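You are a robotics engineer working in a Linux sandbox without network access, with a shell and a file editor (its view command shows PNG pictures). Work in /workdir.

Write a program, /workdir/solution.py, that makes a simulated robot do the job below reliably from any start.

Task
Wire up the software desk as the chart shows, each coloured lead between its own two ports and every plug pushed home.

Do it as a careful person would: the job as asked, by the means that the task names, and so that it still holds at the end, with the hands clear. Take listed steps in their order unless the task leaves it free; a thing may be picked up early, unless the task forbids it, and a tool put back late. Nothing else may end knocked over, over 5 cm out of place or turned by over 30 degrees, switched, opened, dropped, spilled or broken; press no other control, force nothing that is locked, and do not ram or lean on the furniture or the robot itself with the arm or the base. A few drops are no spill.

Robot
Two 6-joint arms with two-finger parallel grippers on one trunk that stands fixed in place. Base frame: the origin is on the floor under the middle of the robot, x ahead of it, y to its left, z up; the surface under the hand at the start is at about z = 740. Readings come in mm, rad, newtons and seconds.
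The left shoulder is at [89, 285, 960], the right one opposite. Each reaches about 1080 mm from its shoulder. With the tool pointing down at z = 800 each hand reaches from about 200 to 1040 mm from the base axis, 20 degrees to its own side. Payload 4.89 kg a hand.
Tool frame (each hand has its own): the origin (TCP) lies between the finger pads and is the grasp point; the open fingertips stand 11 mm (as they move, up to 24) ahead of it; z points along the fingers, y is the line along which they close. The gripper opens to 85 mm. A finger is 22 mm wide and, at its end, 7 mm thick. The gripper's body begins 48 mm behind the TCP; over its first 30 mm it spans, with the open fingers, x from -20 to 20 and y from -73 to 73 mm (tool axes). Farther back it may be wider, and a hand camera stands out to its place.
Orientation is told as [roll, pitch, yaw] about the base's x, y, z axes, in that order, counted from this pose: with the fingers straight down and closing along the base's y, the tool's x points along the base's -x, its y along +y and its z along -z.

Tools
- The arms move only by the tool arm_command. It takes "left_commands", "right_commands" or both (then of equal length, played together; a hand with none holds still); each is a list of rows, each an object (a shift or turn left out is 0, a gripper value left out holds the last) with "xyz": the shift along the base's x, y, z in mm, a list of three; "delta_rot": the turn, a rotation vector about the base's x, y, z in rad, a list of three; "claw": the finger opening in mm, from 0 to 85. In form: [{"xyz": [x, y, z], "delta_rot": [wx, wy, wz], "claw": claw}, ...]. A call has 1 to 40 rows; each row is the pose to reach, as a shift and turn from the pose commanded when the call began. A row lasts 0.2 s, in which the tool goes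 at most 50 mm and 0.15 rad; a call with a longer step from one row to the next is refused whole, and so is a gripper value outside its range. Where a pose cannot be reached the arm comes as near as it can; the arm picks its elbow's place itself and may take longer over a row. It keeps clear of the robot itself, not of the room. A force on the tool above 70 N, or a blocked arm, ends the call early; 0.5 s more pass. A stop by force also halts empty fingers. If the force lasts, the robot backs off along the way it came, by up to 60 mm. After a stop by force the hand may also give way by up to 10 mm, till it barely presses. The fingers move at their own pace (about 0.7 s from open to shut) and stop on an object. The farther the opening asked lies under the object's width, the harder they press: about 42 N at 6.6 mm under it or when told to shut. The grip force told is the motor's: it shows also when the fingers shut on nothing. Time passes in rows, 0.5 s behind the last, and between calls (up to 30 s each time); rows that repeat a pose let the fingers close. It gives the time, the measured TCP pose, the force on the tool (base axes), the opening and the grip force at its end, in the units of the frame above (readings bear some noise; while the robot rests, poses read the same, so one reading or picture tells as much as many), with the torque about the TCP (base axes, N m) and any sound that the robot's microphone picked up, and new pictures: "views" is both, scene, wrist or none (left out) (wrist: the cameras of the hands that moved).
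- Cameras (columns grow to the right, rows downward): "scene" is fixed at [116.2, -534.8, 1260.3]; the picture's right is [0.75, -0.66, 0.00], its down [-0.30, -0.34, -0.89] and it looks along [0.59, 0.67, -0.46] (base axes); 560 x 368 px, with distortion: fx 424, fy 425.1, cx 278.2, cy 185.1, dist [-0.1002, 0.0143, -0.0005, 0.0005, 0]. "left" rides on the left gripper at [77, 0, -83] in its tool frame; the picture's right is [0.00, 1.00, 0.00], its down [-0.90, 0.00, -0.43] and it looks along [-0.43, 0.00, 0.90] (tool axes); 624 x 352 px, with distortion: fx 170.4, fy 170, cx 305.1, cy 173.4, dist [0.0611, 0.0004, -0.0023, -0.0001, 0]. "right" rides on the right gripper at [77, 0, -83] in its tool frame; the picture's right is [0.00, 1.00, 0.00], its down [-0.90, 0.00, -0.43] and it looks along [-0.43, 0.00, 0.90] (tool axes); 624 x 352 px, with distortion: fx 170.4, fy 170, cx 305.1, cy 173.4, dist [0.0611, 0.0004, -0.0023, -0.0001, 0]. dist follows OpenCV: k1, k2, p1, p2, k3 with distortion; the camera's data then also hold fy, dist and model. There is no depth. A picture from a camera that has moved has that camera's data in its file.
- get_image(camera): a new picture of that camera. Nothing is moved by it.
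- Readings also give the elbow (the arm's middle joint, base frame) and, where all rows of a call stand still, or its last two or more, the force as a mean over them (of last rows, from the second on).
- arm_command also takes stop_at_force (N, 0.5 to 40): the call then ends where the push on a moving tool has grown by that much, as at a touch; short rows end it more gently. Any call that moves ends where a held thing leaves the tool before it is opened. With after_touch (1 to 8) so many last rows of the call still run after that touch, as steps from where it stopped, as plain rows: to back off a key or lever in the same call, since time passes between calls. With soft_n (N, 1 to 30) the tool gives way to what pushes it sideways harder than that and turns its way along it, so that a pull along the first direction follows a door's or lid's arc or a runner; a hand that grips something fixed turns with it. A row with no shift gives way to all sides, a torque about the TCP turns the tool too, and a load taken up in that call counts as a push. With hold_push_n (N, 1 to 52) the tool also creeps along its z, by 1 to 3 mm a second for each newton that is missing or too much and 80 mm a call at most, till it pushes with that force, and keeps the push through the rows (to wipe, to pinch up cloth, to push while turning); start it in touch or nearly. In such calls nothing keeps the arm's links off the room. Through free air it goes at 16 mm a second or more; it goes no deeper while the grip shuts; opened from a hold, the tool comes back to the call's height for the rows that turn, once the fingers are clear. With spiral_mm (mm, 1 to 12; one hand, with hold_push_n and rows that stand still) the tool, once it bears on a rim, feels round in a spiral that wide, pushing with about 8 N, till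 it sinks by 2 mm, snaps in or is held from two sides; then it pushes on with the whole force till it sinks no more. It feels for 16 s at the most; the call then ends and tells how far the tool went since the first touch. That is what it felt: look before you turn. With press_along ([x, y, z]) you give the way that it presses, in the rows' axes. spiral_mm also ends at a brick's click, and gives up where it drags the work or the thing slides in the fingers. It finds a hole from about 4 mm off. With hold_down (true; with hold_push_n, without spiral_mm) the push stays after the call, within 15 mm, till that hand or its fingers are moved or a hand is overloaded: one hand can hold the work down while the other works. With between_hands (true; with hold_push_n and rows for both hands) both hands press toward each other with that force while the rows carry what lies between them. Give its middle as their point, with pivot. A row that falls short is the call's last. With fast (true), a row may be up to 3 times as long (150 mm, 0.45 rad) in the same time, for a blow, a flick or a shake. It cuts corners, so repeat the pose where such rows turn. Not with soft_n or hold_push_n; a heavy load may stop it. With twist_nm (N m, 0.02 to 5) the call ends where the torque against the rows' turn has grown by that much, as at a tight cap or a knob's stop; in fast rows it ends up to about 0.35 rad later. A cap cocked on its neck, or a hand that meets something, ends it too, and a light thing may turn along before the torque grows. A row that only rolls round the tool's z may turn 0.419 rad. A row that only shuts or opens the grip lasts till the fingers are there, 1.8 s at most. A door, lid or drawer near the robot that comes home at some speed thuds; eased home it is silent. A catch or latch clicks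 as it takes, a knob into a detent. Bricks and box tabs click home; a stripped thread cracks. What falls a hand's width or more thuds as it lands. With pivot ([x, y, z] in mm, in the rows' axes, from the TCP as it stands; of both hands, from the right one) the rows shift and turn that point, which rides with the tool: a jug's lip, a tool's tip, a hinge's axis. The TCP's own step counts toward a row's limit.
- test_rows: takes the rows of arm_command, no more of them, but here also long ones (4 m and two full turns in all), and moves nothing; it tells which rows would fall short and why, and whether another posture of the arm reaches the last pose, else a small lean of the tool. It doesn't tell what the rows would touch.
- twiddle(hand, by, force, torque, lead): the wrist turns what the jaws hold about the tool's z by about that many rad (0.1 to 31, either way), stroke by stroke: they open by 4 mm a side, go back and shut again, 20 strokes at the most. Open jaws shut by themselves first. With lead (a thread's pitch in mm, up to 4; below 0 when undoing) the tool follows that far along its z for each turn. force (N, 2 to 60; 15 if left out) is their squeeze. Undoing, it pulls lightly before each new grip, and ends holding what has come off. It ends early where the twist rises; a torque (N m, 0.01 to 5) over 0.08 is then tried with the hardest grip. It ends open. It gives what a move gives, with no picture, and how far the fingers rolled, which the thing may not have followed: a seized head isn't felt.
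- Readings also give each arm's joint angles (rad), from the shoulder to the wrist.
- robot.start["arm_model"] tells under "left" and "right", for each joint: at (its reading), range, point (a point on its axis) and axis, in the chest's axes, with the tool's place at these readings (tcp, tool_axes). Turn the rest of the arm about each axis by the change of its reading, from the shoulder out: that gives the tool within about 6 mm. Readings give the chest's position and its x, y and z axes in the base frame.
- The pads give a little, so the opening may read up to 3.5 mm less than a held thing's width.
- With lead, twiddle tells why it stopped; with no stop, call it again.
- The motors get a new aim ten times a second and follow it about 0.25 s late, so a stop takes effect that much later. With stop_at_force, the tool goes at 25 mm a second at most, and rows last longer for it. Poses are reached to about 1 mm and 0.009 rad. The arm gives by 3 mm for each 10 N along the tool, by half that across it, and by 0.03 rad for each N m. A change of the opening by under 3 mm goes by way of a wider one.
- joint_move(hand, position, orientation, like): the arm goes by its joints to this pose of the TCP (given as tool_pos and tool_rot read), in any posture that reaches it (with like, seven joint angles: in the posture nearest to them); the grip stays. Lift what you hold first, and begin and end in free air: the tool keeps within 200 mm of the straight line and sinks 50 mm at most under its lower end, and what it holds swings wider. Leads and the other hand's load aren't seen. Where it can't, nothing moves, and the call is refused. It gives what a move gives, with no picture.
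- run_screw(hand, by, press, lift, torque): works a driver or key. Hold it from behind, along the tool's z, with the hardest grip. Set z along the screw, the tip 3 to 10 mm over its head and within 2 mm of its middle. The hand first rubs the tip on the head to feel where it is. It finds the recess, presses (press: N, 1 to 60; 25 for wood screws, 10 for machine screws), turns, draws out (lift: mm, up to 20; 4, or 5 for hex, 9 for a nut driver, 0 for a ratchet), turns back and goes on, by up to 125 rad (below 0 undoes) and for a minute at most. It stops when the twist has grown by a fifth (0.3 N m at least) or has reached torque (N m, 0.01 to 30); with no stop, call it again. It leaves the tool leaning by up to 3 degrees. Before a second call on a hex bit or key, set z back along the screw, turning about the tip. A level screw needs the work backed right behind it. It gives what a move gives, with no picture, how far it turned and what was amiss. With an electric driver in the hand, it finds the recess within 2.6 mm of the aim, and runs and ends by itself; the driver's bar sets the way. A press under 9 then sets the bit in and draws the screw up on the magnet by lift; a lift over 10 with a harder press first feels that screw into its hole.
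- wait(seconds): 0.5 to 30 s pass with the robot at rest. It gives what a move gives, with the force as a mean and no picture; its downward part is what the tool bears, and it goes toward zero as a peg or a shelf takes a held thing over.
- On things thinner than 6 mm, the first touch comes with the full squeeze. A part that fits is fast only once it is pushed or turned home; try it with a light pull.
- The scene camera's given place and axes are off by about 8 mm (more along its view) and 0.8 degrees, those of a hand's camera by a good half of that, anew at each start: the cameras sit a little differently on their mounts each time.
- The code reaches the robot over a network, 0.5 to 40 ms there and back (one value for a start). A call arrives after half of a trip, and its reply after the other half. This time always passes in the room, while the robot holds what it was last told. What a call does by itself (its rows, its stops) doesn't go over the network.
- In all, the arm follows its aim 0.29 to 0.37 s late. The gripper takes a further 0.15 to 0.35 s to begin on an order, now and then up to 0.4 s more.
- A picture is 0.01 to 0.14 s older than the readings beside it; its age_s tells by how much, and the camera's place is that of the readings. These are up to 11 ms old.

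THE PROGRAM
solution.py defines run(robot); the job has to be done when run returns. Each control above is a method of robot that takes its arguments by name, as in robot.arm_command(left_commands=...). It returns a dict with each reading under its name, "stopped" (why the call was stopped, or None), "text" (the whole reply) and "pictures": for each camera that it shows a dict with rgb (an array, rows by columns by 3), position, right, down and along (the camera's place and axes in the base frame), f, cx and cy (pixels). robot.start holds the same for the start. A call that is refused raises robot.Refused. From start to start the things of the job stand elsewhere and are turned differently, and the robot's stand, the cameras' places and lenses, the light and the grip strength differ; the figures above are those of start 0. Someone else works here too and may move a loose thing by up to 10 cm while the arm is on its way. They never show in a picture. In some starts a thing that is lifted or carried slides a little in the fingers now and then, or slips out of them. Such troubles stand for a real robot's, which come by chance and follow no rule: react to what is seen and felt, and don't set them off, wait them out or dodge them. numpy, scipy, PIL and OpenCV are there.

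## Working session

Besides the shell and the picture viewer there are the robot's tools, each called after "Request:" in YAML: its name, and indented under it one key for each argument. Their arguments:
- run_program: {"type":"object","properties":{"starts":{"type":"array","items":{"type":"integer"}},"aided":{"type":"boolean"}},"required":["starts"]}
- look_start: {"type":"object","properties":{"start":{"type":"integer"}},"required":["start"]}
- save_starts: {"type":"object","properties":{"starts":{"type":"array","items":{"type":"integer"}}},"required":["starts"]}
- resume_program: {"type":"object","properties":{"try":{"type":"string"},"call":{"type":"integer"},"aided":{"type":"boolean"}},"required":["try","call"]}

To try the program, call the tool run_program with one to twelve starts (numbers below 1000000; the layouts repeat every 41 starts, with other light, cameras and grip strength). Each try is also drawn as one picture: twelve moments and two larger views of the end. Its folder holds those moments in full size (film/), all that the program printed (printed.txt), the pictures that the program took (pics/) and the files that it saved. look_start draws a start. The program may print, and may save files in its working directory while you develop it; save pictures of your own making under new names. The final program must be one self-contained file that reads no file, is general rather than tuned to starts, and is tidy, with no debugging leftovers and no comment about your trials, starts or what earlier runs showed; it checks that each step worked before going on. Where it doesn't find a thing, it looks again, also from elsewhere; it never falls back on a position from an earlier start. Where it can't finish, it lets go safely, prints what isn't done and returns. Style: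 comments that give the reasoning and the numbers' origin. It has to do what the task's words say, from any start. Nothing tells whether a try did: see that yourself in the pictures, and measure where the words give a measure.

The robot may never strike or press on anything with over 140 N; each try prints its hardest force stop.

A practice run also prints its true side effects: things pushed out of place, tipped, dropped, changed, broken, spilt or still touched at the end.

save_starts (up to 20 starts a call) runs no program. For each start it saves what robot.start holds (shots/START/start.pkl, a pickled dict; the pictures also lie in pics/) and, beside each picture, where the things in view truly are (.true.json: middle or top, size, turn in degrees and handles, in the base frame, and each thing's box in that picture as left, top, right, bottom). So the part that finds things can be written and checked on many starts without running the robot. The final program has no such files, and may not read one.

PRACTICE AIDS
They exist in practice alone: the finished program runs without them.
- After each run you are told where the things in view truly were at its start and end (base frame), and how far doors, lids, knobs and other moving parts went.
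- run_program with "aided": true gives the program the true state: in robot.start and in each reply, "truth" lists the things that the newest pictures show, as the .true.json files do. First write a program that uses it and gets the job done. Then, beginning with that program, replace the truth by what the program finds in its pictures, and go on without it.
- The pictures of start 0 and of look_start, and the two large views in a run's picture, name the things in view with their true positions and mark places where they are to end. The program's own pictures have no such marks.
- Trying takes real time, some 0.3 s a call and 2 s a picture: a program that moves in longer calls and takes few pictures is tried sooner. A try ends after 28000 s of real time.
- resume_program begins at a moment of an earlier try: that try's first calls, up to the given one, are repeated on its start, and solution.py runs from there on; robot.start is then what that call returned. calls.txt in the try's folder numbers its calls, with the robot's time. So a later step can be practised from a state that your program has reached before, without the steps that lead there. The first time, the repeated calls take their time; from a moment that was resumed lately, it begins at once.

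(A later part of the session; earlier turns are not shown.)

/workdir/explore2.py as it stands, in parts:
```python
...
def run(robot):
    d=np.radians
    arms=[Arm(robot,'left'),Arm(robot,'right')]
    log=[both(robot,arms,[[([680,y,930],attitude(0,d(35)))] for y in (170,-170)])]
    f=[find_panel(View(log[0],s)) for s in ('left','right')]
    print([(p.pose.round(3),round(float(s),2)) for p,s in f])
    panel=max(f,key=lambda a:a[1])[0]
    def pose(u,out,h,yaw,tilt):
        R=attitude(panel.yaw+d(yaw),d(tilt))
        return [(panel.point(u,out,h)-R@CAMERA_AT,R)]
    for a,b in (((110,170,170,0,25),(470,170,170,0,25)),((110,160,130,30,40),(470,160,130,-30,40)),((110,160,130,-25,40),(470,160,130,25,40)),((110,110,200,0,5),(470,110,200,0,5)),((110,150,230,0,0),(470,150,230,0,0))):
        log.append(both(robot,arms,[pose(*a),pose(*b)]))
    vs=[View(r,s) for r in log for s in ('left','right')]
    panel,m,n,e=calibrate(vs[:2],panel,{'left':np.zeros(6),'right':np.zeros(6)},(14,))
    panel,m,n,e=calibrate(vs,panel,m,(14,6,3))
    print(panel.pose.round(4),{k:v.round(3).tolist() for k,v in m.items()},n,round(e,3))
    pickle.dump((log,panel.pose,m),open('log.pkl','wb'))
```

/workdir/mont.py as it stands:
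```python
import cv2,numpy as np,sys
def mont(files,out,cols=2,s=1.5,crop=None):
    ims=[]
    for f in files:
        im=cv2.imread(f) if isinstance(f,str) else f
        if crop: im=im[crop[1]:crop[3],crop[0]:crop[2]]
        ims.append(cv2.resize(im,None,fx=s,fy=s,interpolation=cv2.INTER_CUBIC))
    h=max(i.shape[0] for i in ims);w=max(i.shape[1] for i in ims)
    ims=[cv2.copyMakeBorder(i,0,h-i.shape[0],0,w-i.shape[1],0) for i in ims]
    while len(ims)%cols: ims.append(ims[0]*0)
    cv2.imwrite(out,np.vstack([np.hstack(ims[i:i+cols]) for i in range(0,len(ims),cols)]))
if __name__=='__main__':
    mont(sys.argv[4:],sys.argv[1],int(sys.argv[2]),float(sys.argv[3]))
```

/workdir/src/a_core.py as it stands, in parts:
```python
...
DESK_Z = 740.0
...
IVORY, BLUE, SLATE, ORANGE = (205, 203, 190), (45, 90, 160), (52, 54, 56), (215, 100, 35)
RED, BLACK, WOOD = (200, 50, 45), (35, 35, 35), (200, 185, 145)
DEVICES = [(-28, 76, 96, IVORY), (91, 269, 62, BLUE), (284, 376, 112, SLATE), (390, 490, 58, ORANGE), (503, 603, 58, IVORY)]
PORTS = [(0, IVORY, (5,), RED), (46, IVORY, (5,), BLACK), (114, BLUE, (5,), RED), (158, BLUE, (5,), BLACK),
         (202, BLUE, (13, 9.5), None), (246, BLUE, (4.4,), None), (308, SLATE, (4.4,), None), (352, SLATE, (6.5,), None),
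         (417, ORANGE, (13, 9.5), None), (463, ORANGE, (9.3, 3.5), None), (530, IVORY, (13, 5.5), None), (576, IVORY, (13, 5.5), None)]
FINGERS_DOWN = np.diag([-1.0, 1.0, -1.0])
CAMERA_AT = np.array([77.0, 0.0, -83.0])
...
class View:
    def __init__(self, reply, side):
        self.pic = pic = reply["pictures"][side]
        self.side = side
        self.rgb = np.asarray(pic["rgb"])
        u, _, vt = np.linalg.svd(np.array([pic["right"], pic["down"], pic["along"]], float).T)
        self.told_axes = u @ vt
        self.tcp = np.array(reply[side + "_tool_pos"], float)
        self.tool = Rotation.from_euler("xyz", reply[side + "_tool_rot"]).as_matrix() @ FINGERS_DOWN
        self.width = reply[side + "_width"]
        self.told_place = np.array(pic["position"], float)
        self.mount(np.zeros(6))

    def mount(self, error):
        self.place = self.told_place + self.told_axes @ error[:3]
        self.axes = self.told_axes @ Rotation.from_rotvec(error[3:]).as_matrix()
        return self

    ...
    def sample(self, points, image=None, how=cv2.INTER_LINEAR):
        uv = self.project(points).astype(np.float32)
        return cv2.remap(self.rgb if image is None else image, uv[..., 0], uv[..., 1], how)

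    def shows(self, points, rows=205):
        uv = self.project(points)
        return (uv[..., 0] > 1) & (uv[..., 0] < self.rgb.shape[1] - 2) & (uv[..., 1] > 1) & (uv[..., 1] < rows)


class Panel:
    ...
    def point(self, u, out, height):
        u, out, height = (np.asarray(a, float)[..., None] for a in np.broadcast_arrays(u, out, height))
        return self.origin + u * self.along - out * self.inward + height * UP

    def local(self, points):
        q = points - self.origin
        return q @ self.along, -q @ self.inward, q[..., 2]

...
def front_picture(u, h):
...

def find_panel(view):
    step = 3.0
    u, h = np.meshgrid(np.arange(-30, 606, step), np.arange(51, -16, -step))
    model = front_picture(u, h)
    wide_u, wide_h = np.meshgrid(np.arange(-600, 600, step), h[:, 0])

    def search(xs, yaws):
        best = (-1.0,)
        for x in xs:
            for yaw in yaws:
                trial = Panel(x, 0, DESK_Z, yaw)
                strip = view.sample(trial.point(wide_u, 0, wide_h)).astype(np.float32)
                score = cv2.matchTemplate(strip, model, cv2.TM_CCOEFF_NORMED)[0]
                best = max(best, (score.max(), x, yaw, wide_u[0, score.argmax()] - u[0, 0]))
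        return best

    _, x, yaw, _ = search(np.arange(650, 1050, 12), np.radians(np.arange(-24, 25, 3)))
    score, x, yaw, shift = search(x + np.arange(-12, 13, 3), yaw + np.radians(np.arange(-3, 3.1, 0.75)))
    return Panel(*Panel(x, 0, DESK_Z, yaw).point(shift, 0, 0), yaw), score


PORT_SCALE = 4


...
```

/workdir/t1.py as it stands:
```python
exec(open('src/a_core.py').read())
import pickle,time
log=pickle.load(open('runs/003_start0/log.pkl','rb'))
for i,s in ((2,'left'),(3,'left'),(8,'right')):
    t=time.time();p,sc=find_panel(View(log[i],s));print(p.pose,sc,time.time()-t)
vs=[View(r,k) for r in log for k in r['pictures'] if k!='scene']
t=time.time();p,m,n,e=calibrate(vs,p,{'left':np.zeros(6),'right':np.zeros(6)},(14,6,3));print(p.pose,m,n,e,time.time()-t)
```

View /workdir/v/a.png

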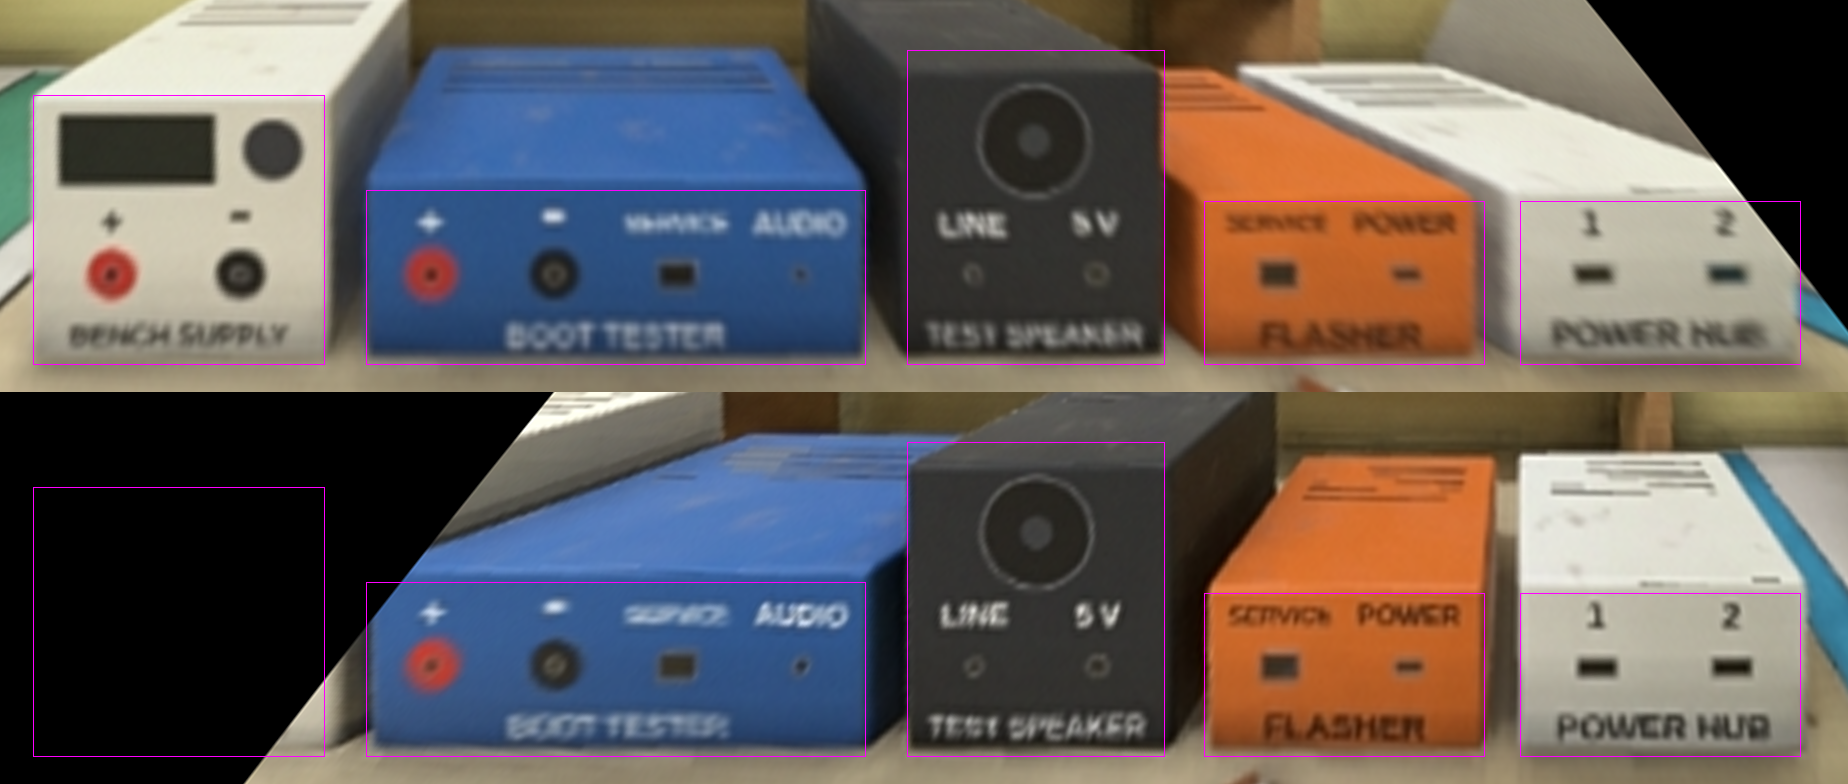

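```bash
cd /workdir; python3 - <<'EOF'
s=open('src/a_core.py').read()
s=s.replace("(576, IVORY","(578, IVORY")
s=s.replace("DEVICES = [(-28, 76, 96, IVORY), (91, 269, 62, BLUE), (284, 376, 112, SLATE), (390, 490, 58, ORANGE), (503, 603, 58, IVORY)]","DEVICES = [(-30, 76, 95, IVORY), (92, 268, 65, BLUE), (284, 376, 105, SLATE), (392, 488, 61, ORANGE), (504, 604, 61, IVORY)]")
s=s.replace('self.told_place = np.array(pic["position"], float)','self.told_place = self.tcp + self.tool @ CAMERA_AT')
a=s.index("def find_panel");b=s.index("PORT_SCALE = 4")
s=s[:a]+'''def find_panel(view):
    def search(xs, yaws, step):
        u, h = np.meshgrid(np.arange(-30, 606, step), np.arange(54, -19, -step))
        model = front_picture(u, h)
        wide_u, wide_h = np.meshgrid(np.arange(-540, 540, step), h[:, 0])
        image = cv2.GaussianBlur(view.rgb.astype(np.float32), (0, 0), step / 4)
        best = (-1.0,)
        for x in xs:
            for yaw in yaws:
                points = Panel(x, 0, DESK_Z, yaw).point(wide_u, 0, wide_h)
                strip, shown = view.sample(points, image), view.shows(points, len(image))
                if shown.mean() > 0.2:
                    strip[~shown] = strip[shown].mean(0)
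                    score = cv2.matchTemplate(strip, model, cv2.TM_CCOEFF_NORMED)[0]
                    best = max(best, (score.max(), x, yaw, wide_u[0, score.argmax()] - u[0, 0]))
        return best

    _, x, yaw, _ = search(np.arange(650, 1050, 12), np.radians(np.arange(-24, 25, 3)), 6.0)
    score, x, yaw, shift = search(x + np.arange(-12, 13, 3), yaw + np.radians(np.arange(-3, 3.1, 1)), 3.0)
    return Panel(*Panel(x, 0, DESK_Z, yaw).point(shift, 0, 0), yaw), score


'''+s[b:]
open('src/a_core.py','w').write(s)
s=open('explore2.py').read()
a=s.index("    for a,b in");b=s.index("        log.append(both")
s=s[:a]+"    for a,b in (((130,170,170,0,25),(450,170,170,0,25)),((150,160,130,30,40),(470,160,130,30,40)),((110,160,130,-30,40),(430,160,130,-30,40)),((130,110,190,0,0),(450,110,190,0,0)),((130,200,270,0,0),(450,200,270,0,0))):\n"+s[b:]
s=s.replace("[680,y,930]","[660,y,930]")
open('explore2.py','w').write(s)
EOF
python3 t1.py; cat base.py src/a_core.py explore2.py > solution.py
```

```text
[785. 342. 740.   0.] 0.77647024 2.4721567630767822
[782. 342. 740.   0.] 0.7961498 2.3817009925842285
[773. 339. 740.   0.] 0.72462285 2.589622735977173
[7.75323653e+02 3.35951896e+02 7.42260912e+02 7.43619531e-04] {'left': array([-5.26118689e-01, -3.04548749e+00, -3.38193449e+00,  1.60872776e-03,
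       -1.18223727e-02, -7.13199196e-04]), 'right': array([ 1.00045702e+00,  1.70959891e+00,  4.39675500e+00, -1.42483131e-03,
       -3.34529206e-03,  7.53954509e-03])} 49 0.12986631235552873 2.804720878601074
```

Request:
run_program:
  starts: [1,2,3,4,5,10]
  aided: true

```text
start 1: the program ran to its end; ended at 18 s after 6 calls; force stops 0; side effects: none; picture: runs/006_start1/film.png
truly, at the start (base frame, mm): red patch lead middle [679.0, 123.0, 743.0]; red banana plug middle [805.0, 117.0, 745.0], turned -103.0 degrees; red banana plug middle [795.0, 74.0, 745.0], turned -103.0 degrees; black patch lead middle [680.0, 311.0, 743.0]; black banana plug middle [803.0, 286.0, 745.0], turned -111.0 degrees; black banana plug middle [787.0, 245.0, 745.0], turned -111.0 degrees; blue patch lead middle [578.0, -79.0, 744.0]; blue network plug middle [689.0, -27.0, 745.0], turned -75.0 degrees; blue network plug middle [702.0, -69.0, 746.0], turned -77.0 degrees; green patch lead middle [608.0, 38.0, 742.0]; green audio plug middle [731.0, 54.0, 744.0], turned -93.0 degrees; green audio plug middle [729.0, 11.0, 744.0], turned -93.0 degrees; yellow patch lead middle [563.0, -220.0, 742.0]; yellow barrel plug middle [685.0, -233.0, 745.0], turned -106.0 degrees; yellow usb plug middle [672.0, -275.0, 744.0], turned -106.0 degrees; white patch lead middle [681.0, -116.0, 742.0]
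truly, at the end (base frame, mm): red patch lead middle [679.0, 123.0, 743.0]; red banana plug middle [805.0, 117.0, 745.0], turned -103.0 degrees; red banana plug middle [795.0, 74.0, 745.0], turned -103.0 degrees; black patch lead middle [680.0, 311.0, 743.0]; black banana plug middle [803.0, 286.0, 745.0], turned -111.0 degrees; black banana plug middle [787.0, 245.0, 745.0], turned -111.0 degrees; blue patch lead middle [578.0, -79.0, 744.0]; blue network plug middle [689.0, -27.0, 745.0], turned -75.0 degrees; blue network plug middle [702.0, -69.0, 746.0], turned -77.0 degrees; green patch lead middle [608.0, 38.0, 742.0]; green audio plug middle [731.0, 54.0, 744.0], turned -93.0 degrees; green audio plug middle [729.0, 11.0, 744.0], turned -93.0 degrees; yellow patch lead middle [563.0, -220.0, 742.0]; yellow barrel plug middle [685.0, -233.0, 745.0], turned -106.0 degrees; yellow usb plug middle [672.0, -275.0, 744.0], turned -106.0 degrees; white patch lead middle [681.0, -116.0, 742.0]
[(array([ 8.39842e+02,  2.81828e+02,  7.40000e+02, -3.50000e-02]), 0.85), (array([827., 285., 740.,   0.]), 0.85)]
[ 8.302752e+02  2.869439e+02  7.407578e+02 -1.900000e-03] {'left': [1.943, -3.031, 7.45, -0.005, 0.01, -0.007], 'right': [1.699, 1.957, -0.684, -0.003, -0.003, 0.001]} 51 0.153

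start 2: the program ran to its end; ended at 17 s after 6 calls; force stops 0; side effects: none; picture: runs/006_start2/film.png
truly, at the start (base frame, mm): red patch lead middle [676.0, 90.0, 743.0]; red banana plug middle [789.0, 145.0, 745.0], turned -74.0 degrees; red banana plug middle [801.0, 103.0, 745.0], turned -74.0 degrees; black patch lead middle [577.0, 164.0, 743.0]; black banana plug middle [680.0, 235.0, 745.0], turned -65.0 degrees; black banana plug middle [699.0, 195.0, 745.0], turned -65.0 degrees; blue patch lead middle [658.0, -65.0, 745.0]; blue network plug middle [781.0, -84.0, 745.0], turned -107.0 degrees; blue network plug middle [766.0, -126.0, 745.0], turned -109.0 degrees; green patch lead middle [621.0, -9.0, 744.0]; green audio plug middle [735.0, 39.0, 745.0], turned -77.0 degrees; green audio plug middle [744.0, -4.0, 745.0], turned -81.0 degrees; yellow patch lead middle [575.0, -337.0, 742.0]; yellow barrel plug middle [689.0, -294.0, 745.0], turned -79.0 degrees; yellow usb plug middle [696.0, -337.0, 744.0], turned -79.0 degrees; white patch lead middle [548.0, -43.0, 744.0]
truly, at the end (base frame, mm): red patch lead middle [676.0, 90.0, 743.0]; red banana plug middle [789.0, 145.0, 745.0], turned -74.0 degrees; red banana plug middle [801.0, 103.0, 745.0], turned -74.0 degrees; black patch lead middle [577.0, 164.0, 743.0]; black banana plug middle [680.0, 235.0, 745.0], turned -65.0 degrees; black banana plug middle [699.0, 195.0, 745.0], turned -65.0 degrees; blue patch lead middle [658.0, -65.0, 745.0]; blue network plug middle [781.0, -84.0, 745.0], turned -107.0 degrees; blue network plug middle [766.0, -126.0, 745.0], turned -109.0 degrees; green patch lead middle [621.0, -9.0, 744.0]; green audio plug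 middle [735.0, 39.0, 745.0], turned -77.0 degrees; green audio plug middle [744.0, -4.0, 745.0], turned -81.0 degrees; yellow patch lead middle [575.0, -337.0, 742.0]; yellow barrel plug middle [689.0, -294.0, 745.0], turned -79.0 degrees; yellow usb plug middle [696.0, -337.0, 744.0], turned -79.0 degrees; white patch lead middle [548.0, -43.0, 744.0]
[(array([830., 237., 740.,   0.]), 0.87), (array([827., 234., 740.,   0.]), 0.88)]
[8.291820e+02 2.378129e+02 7.401007e+02 2.000000e-04] {'left': [2.111, -0.957, -5.282, -0.004, 0.004, -0.009], 'right': [0.717, 2.453, -1.252, -0.003, 0.006, 0.002]} 51 0.124

start 3: the program ran to its end; ended at 18 s after 6 calls; force stops 0; side effects: none; picture: runs/006_start3/film.png
truly, at the start (base frame, mm): red patch lead middle [633.0, 115.0, 743.0]; red banana plug middle [756.0, 142.0, 745.0], turned -88.0 degrees; red banana plug middle [757.0, 98.0, 745.0], turned -87.0 degrees; black patch lead middle [703.0, 223.0, 743.0]; black banana plug middle [810.0, 288.0, 745.0], turned -68.0 degrees; black banana plug middle [826.0, 248.0, 745.0], turned -68.0 degrees; blue patch lead middle [634.0, -69.0, 744.0]; blue network plug middle [752.0, -26.0, 745.0], turned -76.0 degrees; blue network plug middle [755.0, -67.0, 745.0], turned -82.0 degrees; green patch lead middle [711.0, 73.0, 742.0]; green audio plug middle [836.0, 90.0, 744.0], turned -115.0 degrees; green audio plug middle [818.0, 50.0, 744.0], turned -115.0 degrees; yellow patch lead middle [678.0, -204.0, 742.0]; yellow barrel plug middle [801.0, -225.0, 745.0], turned -119.0 degrees; yellow usb plug middle [779.0, -263.0, 744.0], turned -119.0 degrees; white patch lead middle [609.0, -129.0, 743.0]
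truly, at the end (base frame, mm): red patch lead middle [633.0, 115.0, 743.0]; red banana plug middle [756.0, 142.0, 745.0], turned -88.0 degrees; red banana plug middle [757.0, 98.0, 745.0], turned -87.0 degrees; black patch lead middle [703.0, 223.0, 743.0]; black banana plug middle [810.0, 288.0, 745.0], turned -68.0 degrees; black banana plug middle [826.0, 248.0, 745.0], turned -68.0 degrees; blue patch lead middle [634.0, -69.0, 744.0]; blue network plug middle [752.0, -26.0, 745.0], turned -76.0 degrees; blue network plug middle [755.0, -67.0, 745.0], turned -82.0 degrees; green patch lead middle [711.0, 73.0, 742.0]; green audio plug middle [836.0, 90.0, 744.0], turned -115.0 degrees; green audio plug middle [818.0, 50.0, 744.0], turned -115.0 degrees; yellow patch lead middle [678.0, -204.0, 742.0]; yellow barrel plug middle [801.0, -225.0, 745.0], turned -119.0 degrees; yellow usb plug middle [779.0, -263.0, 744.0], turned -119.0 degrees; white patch lead middle [609.0, -129.0, 743.0]
[(array([884., 285., 740.,   0.]), 0.88), (array([8.69974e+02, 2.87956e+02, 7.40000e+02, 1.70000e-02]), 0.88)]
[ 8.796776e+02  2.874382e+02  7.401043e+02 -2.000000e-04] {'left': [-0.133, -1.409, -5.553, -0.0, 0.004, -0.005], 'right': [3.519, 2.018, 6.283, -0.005, -0.006, -0.001]} 53 0.111

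start 4: the program ran to its end; ended at 18 s after 6 calls; force stops 0; side effects: none; picture: runs/006_start4/film.png
truly, at the start (base frame, mm): red patch lead middle [544.0, 23.0, 743.0]; red banana plug middle [654.0, 84.0, 745.0], turned -71.0 degrees; red banana plug middle [668.0, 42.0, 745.0], turned -71.0 degrees; black patch lead middle [521.0, 186.0, 743.0]; black banana plug middle [646.0, 186.0, 745.0], turned -100.0 degrees; black banana plug middle [639.0, 143.0, 745.0], turned -100.0 degrees; blue patch lead middle [555.0, -200.0, 743.0]; blue network plug middle [666.0, -145.0, 745.0], turned -70.0 degrees; blue network plug middle [677.0, -187.0, 745.0], turned -77.0 degrees; green patch lead middle [588.0, -76.0, 742.0]; green audio plug middle [700.0, -21.0, 744.0], turned -74.0 degrees; green audio plug middle [712.0, -63.0, 744.0], turned -74.0 degrees; yellow patch lead middle [580.0, -318.0, 742.0]; yellow barrel plug middle [704.0, -319.0, 745.0], turned -124.0 degrees; yellow usb plug middle [679.0, -355.0, 744.0], turned -124.0 degrees; white patch lead middle [497.0, -282.0, 742.0]
truly, at the end (base frame, mm): red patch lead middle [544.0, 23.0, 743.0]; red banana plug middle [654.0, 84.0, 745.0], turned -71.0 degrees; red banana plug middle [668.0, 42.0, 745.0], turned -71.0 degrees; black patch lead middle [521.0, 186.0, 743.0]; black banana plug middle [646.0, 186.0, 745.0], turned -100.0 degrees; black banana plug middle [639.0, 143.0, 745.0], turned -100.0 degrees; blue patch lead middle [555.0, -200.0, 743.0]; blue network plug middle [666.0, -145.0, 745.0], turned -70.0 degrees; blue network plug middle [677.0, -187.0, 745.0], turned -77.0 degrees; green patch lead middle [588.0, -76.0, 742.0]; green audio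 plug middle [700.0, -21.0, 744.0], turned -74.0 degrees; green audio plug middle [712.0, -63.0, 744.0], turned -74.0 degrees; yellow patch lead middle [580.0, -318.0, 742.0]; yellow barrel plug middle [704.0, -319.0, 745.0], turned -124.0 degrees; yellow usb plug middle [679.0, -355.0, 744.0], turned -124.0 degrees; white patch lead middle [497.0, -282.0, 742.0]
[(array([7.75701e+02, 1.88971e+02, 7.40000e+02, 1.70000e-02]), 0.84), (array([779., 183., 740.,   0.]), 0.87)]
[7.797923e+02 1.874573e+02 7.404366e+02 7.000000e-04] {'left': [-0.732, 4.894, -2.199, 0.004, -0.001, 0.011], 'right': [2.037, 1.581, -0.587, -0.004, 0.005, -0.003]} 57 0.14

start 5: the program ran to its end; ended at 18 s after 6 calls; force stops 0; side effects: none; picture: runs/006_start5/film.png
truly, at the start (base frame, mm): red patch lead middle [606.0, 215.0, 744.0]; red banana plug middle [723.0, 255.0, 745.0], turned -79.0 degrees; red banana plug middle [733.0, 221.0, 745.0], turned -80.0 degrees; black patch lead middle [601.0, 269.0, 743.0]; black banana plug middle [696.0, 352.0, 745.0], turned -59.0 degrees; black banana plug middle [719.0, 313.0, 745.0], turned -63.0 degrees; blue patch lead middle [636.0, 21.0, 743.0]; blue network plug middle [759.0, 31.0, 745.0], turned -96.0 degrees; blue network plug middle [755.0, -13.0, 745.0], turned -96.0 degrees; green patch lead middle [631.0, 158.0, 744.0]; green audio plug middle [755.0, 133.0, 744.0], turned -106.0 degrees; green audio plug middle [735.0, 95.0, 744.0], turned -115.0 degrees; yellow patch lead middle [690.0, -123.0, 742.0]; yellow barrel plug middle [808.0, -156.0, 745.0], turned -115.0 degrees; yellow usb plug middle [787.0, -195.0, 744.0], turned -116.0 degrees; white patch lead middle [665.0, -84.0, 744.0]
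truly, at the end (base frame, mm): red patch lead middle [606.0, 215.0, 744.0]; red banana plug middle [723.0, 255.0, 745.0], turned -79.0 degrees; red banana plug middle [733.0, 221.0, 745.0], turned -80.0 degrees; black patch lead middle [601.0, 269.0, 743.0]; black banana plug middle [696.0, 352.0, 745.0], turned -59.0 degrees; black banana plug middle [719.0, 313.0, 745.0], turned -63.0 degrees; blue patch lead middle [636.0, 21.0, 743.0]; blue network plug middle [759.0, 31.0, 745.0], turned -96.0 degrees; blue network plug middle [755.0, -13.0, 745.0], turned -96.0 degrees; green patch lead middle [631.0, 158.0, 744.0]; green audio plug middle [755.0, 133.0, 744.0], turned -106.0 degrees; green audio plug middle [735.0, 95.0, 744.0], turned -115.0 degrees; yellow patch lead middle [690.0, -123.0, 742.0]; yellow barrel plug middle [808.0, -156.0, 745.0], turned -115.0 degrees; yellow usb plug middle [787.0, -195.0, 744.0], turned -116.0 degrees; white patch lead middle [665.0, -84.0, 744.0]
[(array([824., 336., 740.,   0.]), 0.88), (array([839., 345., 740.,   0.]), 0.87)]
[8.291883e+02 3.375619e+02 7.390353e+02 1.000000e-03] {'left': [1.152, 1.259, 4.816, -0.007, 0.004, -0.005], 'right': [-1.702, -5.884, -2.781, -0.009, -0.001, -0.008]} 48 0.125

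start 10: the program ran to its end; ended at 17 s after 6 calls; force stops 0; side effects: none; picture: runs/006_start10/film.png
truly, at the start (base frame, mm): red patch lead middle [630.0, 190.0, 743.0]; red banana plug middle [754.0, 171.0, 745.0], turned -109.0 degrees; red banana plug middle [740.0, 129.0, 745.0], turned -109.0 degrees; black patch lead middle [656.0, 272.0, 743.0]; black banana plug middle [780.0, 288.0, 745.0], turned -93.0 degrees; black banana plug middle [778.0, 244.0, 745.0], turned -93.0 degrees; blue patch lead middle [627.0, -44.0, 743.0]; blue network plug middle [748.0, -19.0, 745.0], turned -89.0 degrees; blue network plug middle [749.0, -64.0, 745.0], turned -89.0 degrees; green patch lead middle [585.0, 49.0, 742.0]; green audio plug middle [703.0, 87.0, 744.0], turned -82.0 degrees; green audio plug middle [709.0, 43.0, 744.0], turned -82.0 degrees; yellow patch lead middle [668.0, -236.0, 742.0]; yellow barrel plug middle [789.0, -220.0, 745.0], turned -94.0 degrees; yellow usb plug middle [786.0, -264.0, 744.0], turned -93.0 degrees; white patch lead middle [623.0, -239.0, 744.0]
truly, at the end (base frame, mm): red patch lead middle [630.0, 190.0, 743.0]; red banana plug middle [754.0, 171.0, 745.0], turned -109.0 degrees; red banana plug middle [740.0, 129.0, 745.0], turned -109.0 degrees; black patch lead middle [656.0, 272.0, 743.0]; black banana plug middle [780.0, 288.0, 745.0], turned -93.0 degrees; black banana plug middle [778.0, 244.0, 745.0], turned -93.0 degrees; blue patch lead middle [627.0, -44.0, 743.0]; blue network plug middle [748.0, -19.0, 745.0], turned -89.0 degrees; blue network plug middle [749.0, -64.0, 745.0], turned -89.0 degrees; green patch lead middle [585.0, 49.0, 742.0]; green audio plug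 middle [703.0, 87.0, 744.0], turned -82.0 degrees; green audio plug middle [709.0, 43.0, 744.0], turned -82.0 degrees; yellow patch lead middle [668.0, -236.0, 742.0]; yellow barrel plug middle [789.0, -220.0, 745.0], turned -94.0 degrees; yellow usb plug middle [786.0, -264.0, 744.0], turned -93.0 degrees; white patch lead middle [623.0, -239.0, 744.0]
[(array([833., 291., 740.,   0.]), 0.88), (array([ 8.32026e+02,  2.87956e+02,  7.40000e+02, -1.70000e-02]), 0.87)]
[ 8.305236e+02  2.869528e+02  7.405080e+02 -1.200000e-03] {'left': [-3.723, 0.259, 0.675, -0.0, -0.003, -0.002], 'right': [0.927, 2.254, -1.435, -0.009, -0.0, -0.005]} 57 0.133
```

```bash
cd /workdir; cat > t4.py <<'EOF'
exec(open('src/a_core.py').read())
import pickle,time,sys
from mont import mont
ims=[]
for st in (1,2,3,4,5,10):
    log,pose,m=pickle.load(open(f'runs/006_start{st}/log.pkl','rb'))
    P=Panel(*pose)
    u,o=np.meshgrid(np.arange(-80,680,1/1.25),np.arange(-10,330,1/1.25))
    X=P.point(u,o,4)
    a,b=[View(log[5],s).mount(m[s]).sample(X,how=cv2.INTER_CUBIC) for s in ('left','right')]
    ims.append(np.where((u<290)[...,None],a,b)[...,::-1])
    print(st,np.median(a[100:250,150:450].reshape(-1,3),0),np.median(b[100:250,500:800].reshape(-1,3),0))
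mont(ims,'v/a.png',2,1)
EOF
python3 t4.py
```

```text
1 [144. 137. 110.] [180. 168. 135.]
2 [169. 155. 120.] [207. 189. 147.]
3 [158. 154. 130.] [183. 179. 153.]
4 [172. 164. 131.] [167. 157. 128.]
5 [159. 143. 113.] [159. 147. 116.]
10 [183. 171. 134.] [177. 174. 142.]
```

View /workdir/v/a.png

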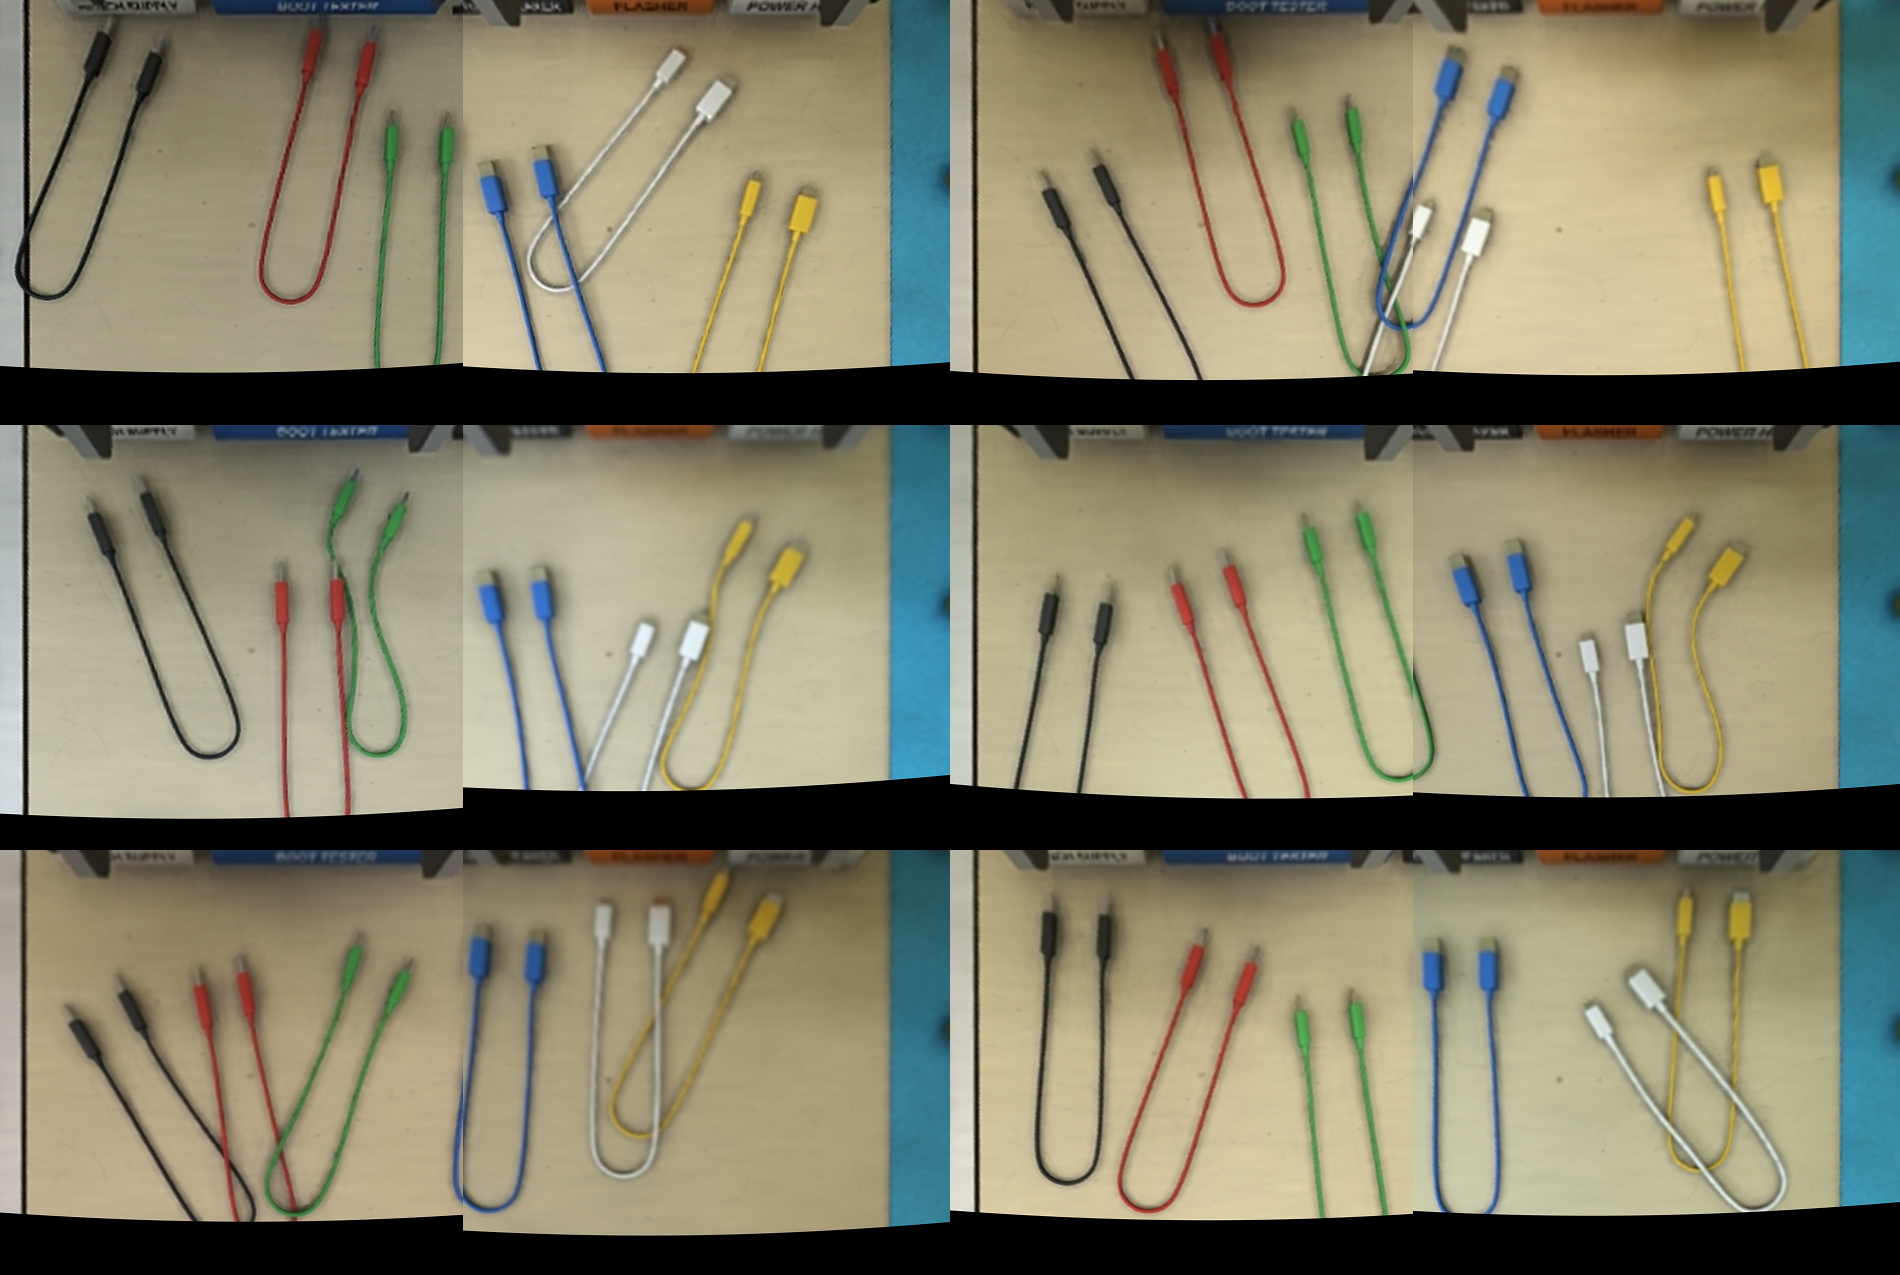

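```bash
cd /workdir; cat > src/b_see.py <<'EOF'


# width, height, body length, tip length
KINDS = {"banana": (10, 10, 32, 17), "audio": (9, 9, 26, 15), "network": (14, 11, 26, 15),
         "barrel": (10, 10, 28, 10), "usb-a": (16, 8, 25, 12), "usb-c": (12, 6.5, 23, 7)}
CHART = {"red": ((0, "banana"), (2, "banana")), "black": ((1, "banana"), (3, "banana")),
         "green": ((5, "audio"), (6, "audio")), "blue": ((4, "network"), (8, "network")),
         "yellow": ((7, "barrel"), (10, "usb-a")), "white": ((9, "usb-c"), (11, "usb-a"))}


def rays(view):
    rows, columns = view.rgb.shape[:2]
    pixels = np.stack(np.meshgrid(np.arange(columns), np.arange(rows)), -1).astype(np.float32)
    pic = view.pic
    lens = np.array([[pic["f"], 0, pic["cx"]], [0, pic["fy"], pic["cy"]], [0, 0, 1]])
    flat = cv2.undistortPoints(pixels.reshape(-1, 1, 2), lens, np.array(pic["dist"], float)).reshape(rows, columns, 2)
    return np.dstack([flat, np.ones((rows, columns))]) @ view.axes.T


def colour_maps(view, panel):
    view.rays = rays(view)
    down = np.minimum(view.rays[..., 2], -1e-3)
    u, out, _ = panel.local(view.place + view.rays * ((panel.desk_z - view.place[2]) / down)[..., None])
    desk = (u > -50) & (u < 620) & (out > 8) & (out < 310)
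    desk[205:] = False
    image = cv2.GaussianBlur(view.rgb.astype(np.float32), (0, 0), 0.6)
    wood = np.median(image[desk], axis=0)
    n = image / wood
    r, g, b = n[..., 0], n[..., 1], n[..., 2]
    top = n.max(-1)
    shade = cv2.medianBlur(np.uint8(np.clip(top * 128, 0, 255)), 41) / np.float32(128)
    shade = np.clip(shade, 0.6, 1.3)
    maps = {"red": ((r - np.maximum(g, b)) / (r + 0.1) - 0.08) / 0.42,
            "green": ((g - np.maximum(r, b)) / (g + 0.1) - 0.04) / 0.3,
            "blue": ((b - r) / (b + 0.1) - 0.25) / 0.4,
            "yellow": np.minimum(((np.minimum(r, g) - b) / (g + 0.1) - 0.08) / 0.42, (r - 0.5 * g) / (0.4 * g + 0.01)),
            "black": (0.8 - top / shade) / 0.4,
            "white": np.minimum((b / shade - 1.02) / 0.32, (b - r) / 0.16)}
    maps = {name: np.clip(m, 0, 1).astype(np.float32) for name, m in maps.items()}
    maps["white"] *= 1 - cv2.dilate(maps["blue"], np.ones((3, 3), np.uint8))
    maps["black"] *= 1 - np.clip(2 * np.max([maps[c] for c in ("red", "green", "blue", "yellow")], 0), 0, 1)
    view.maps, view.over_desk = maps, out > 0
    return view
EOF
cat > t5.py <<'EOF'
exec(open('src/a_core.py').read());exec(open('src/b_see.py').read())
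import pickle,time,sys
from mont import mont
COL={'red':(255,0,0),'green':(0,255,0),'blue':(0,80,255),'yellow':(255,255,0),'black':(200,0,200),'white':(255,255,255)}
def paint(v): return np.clip(sum(v.maps[c][...,None]*np.array(COL[c]) for c in COL),0,255).astype(np.uint8)
if __name__=='__main__':
  ims=[]
  for st,i,s in ((1,4,'left'),(2,5,'right'),(3,5,'right'),(3,4,'left'),(5,4,'right'),(10,1,'right')):
    log,pose,m=pickle.load(open(f'runs/006_start{st}/log.pkl','rb'))
    P=Panel(*pose)
    t=time.time();v=colour_maps(View(log[i],s).mount(m[s]),P);print(time.time()-t)
    ims+=[v.rgb[205::-1,::-1,::-1],paint(v)[205::-1,::-1,::-1]]
  mont(ims,'v/a.png',2,1.4)
EOF
python3 t5.py
```

```text
0.12711358070373535
0.15311217308044434
0.09975647926330566
0.08822059631347656
0.08651351928710938
0.08571481704711914
```

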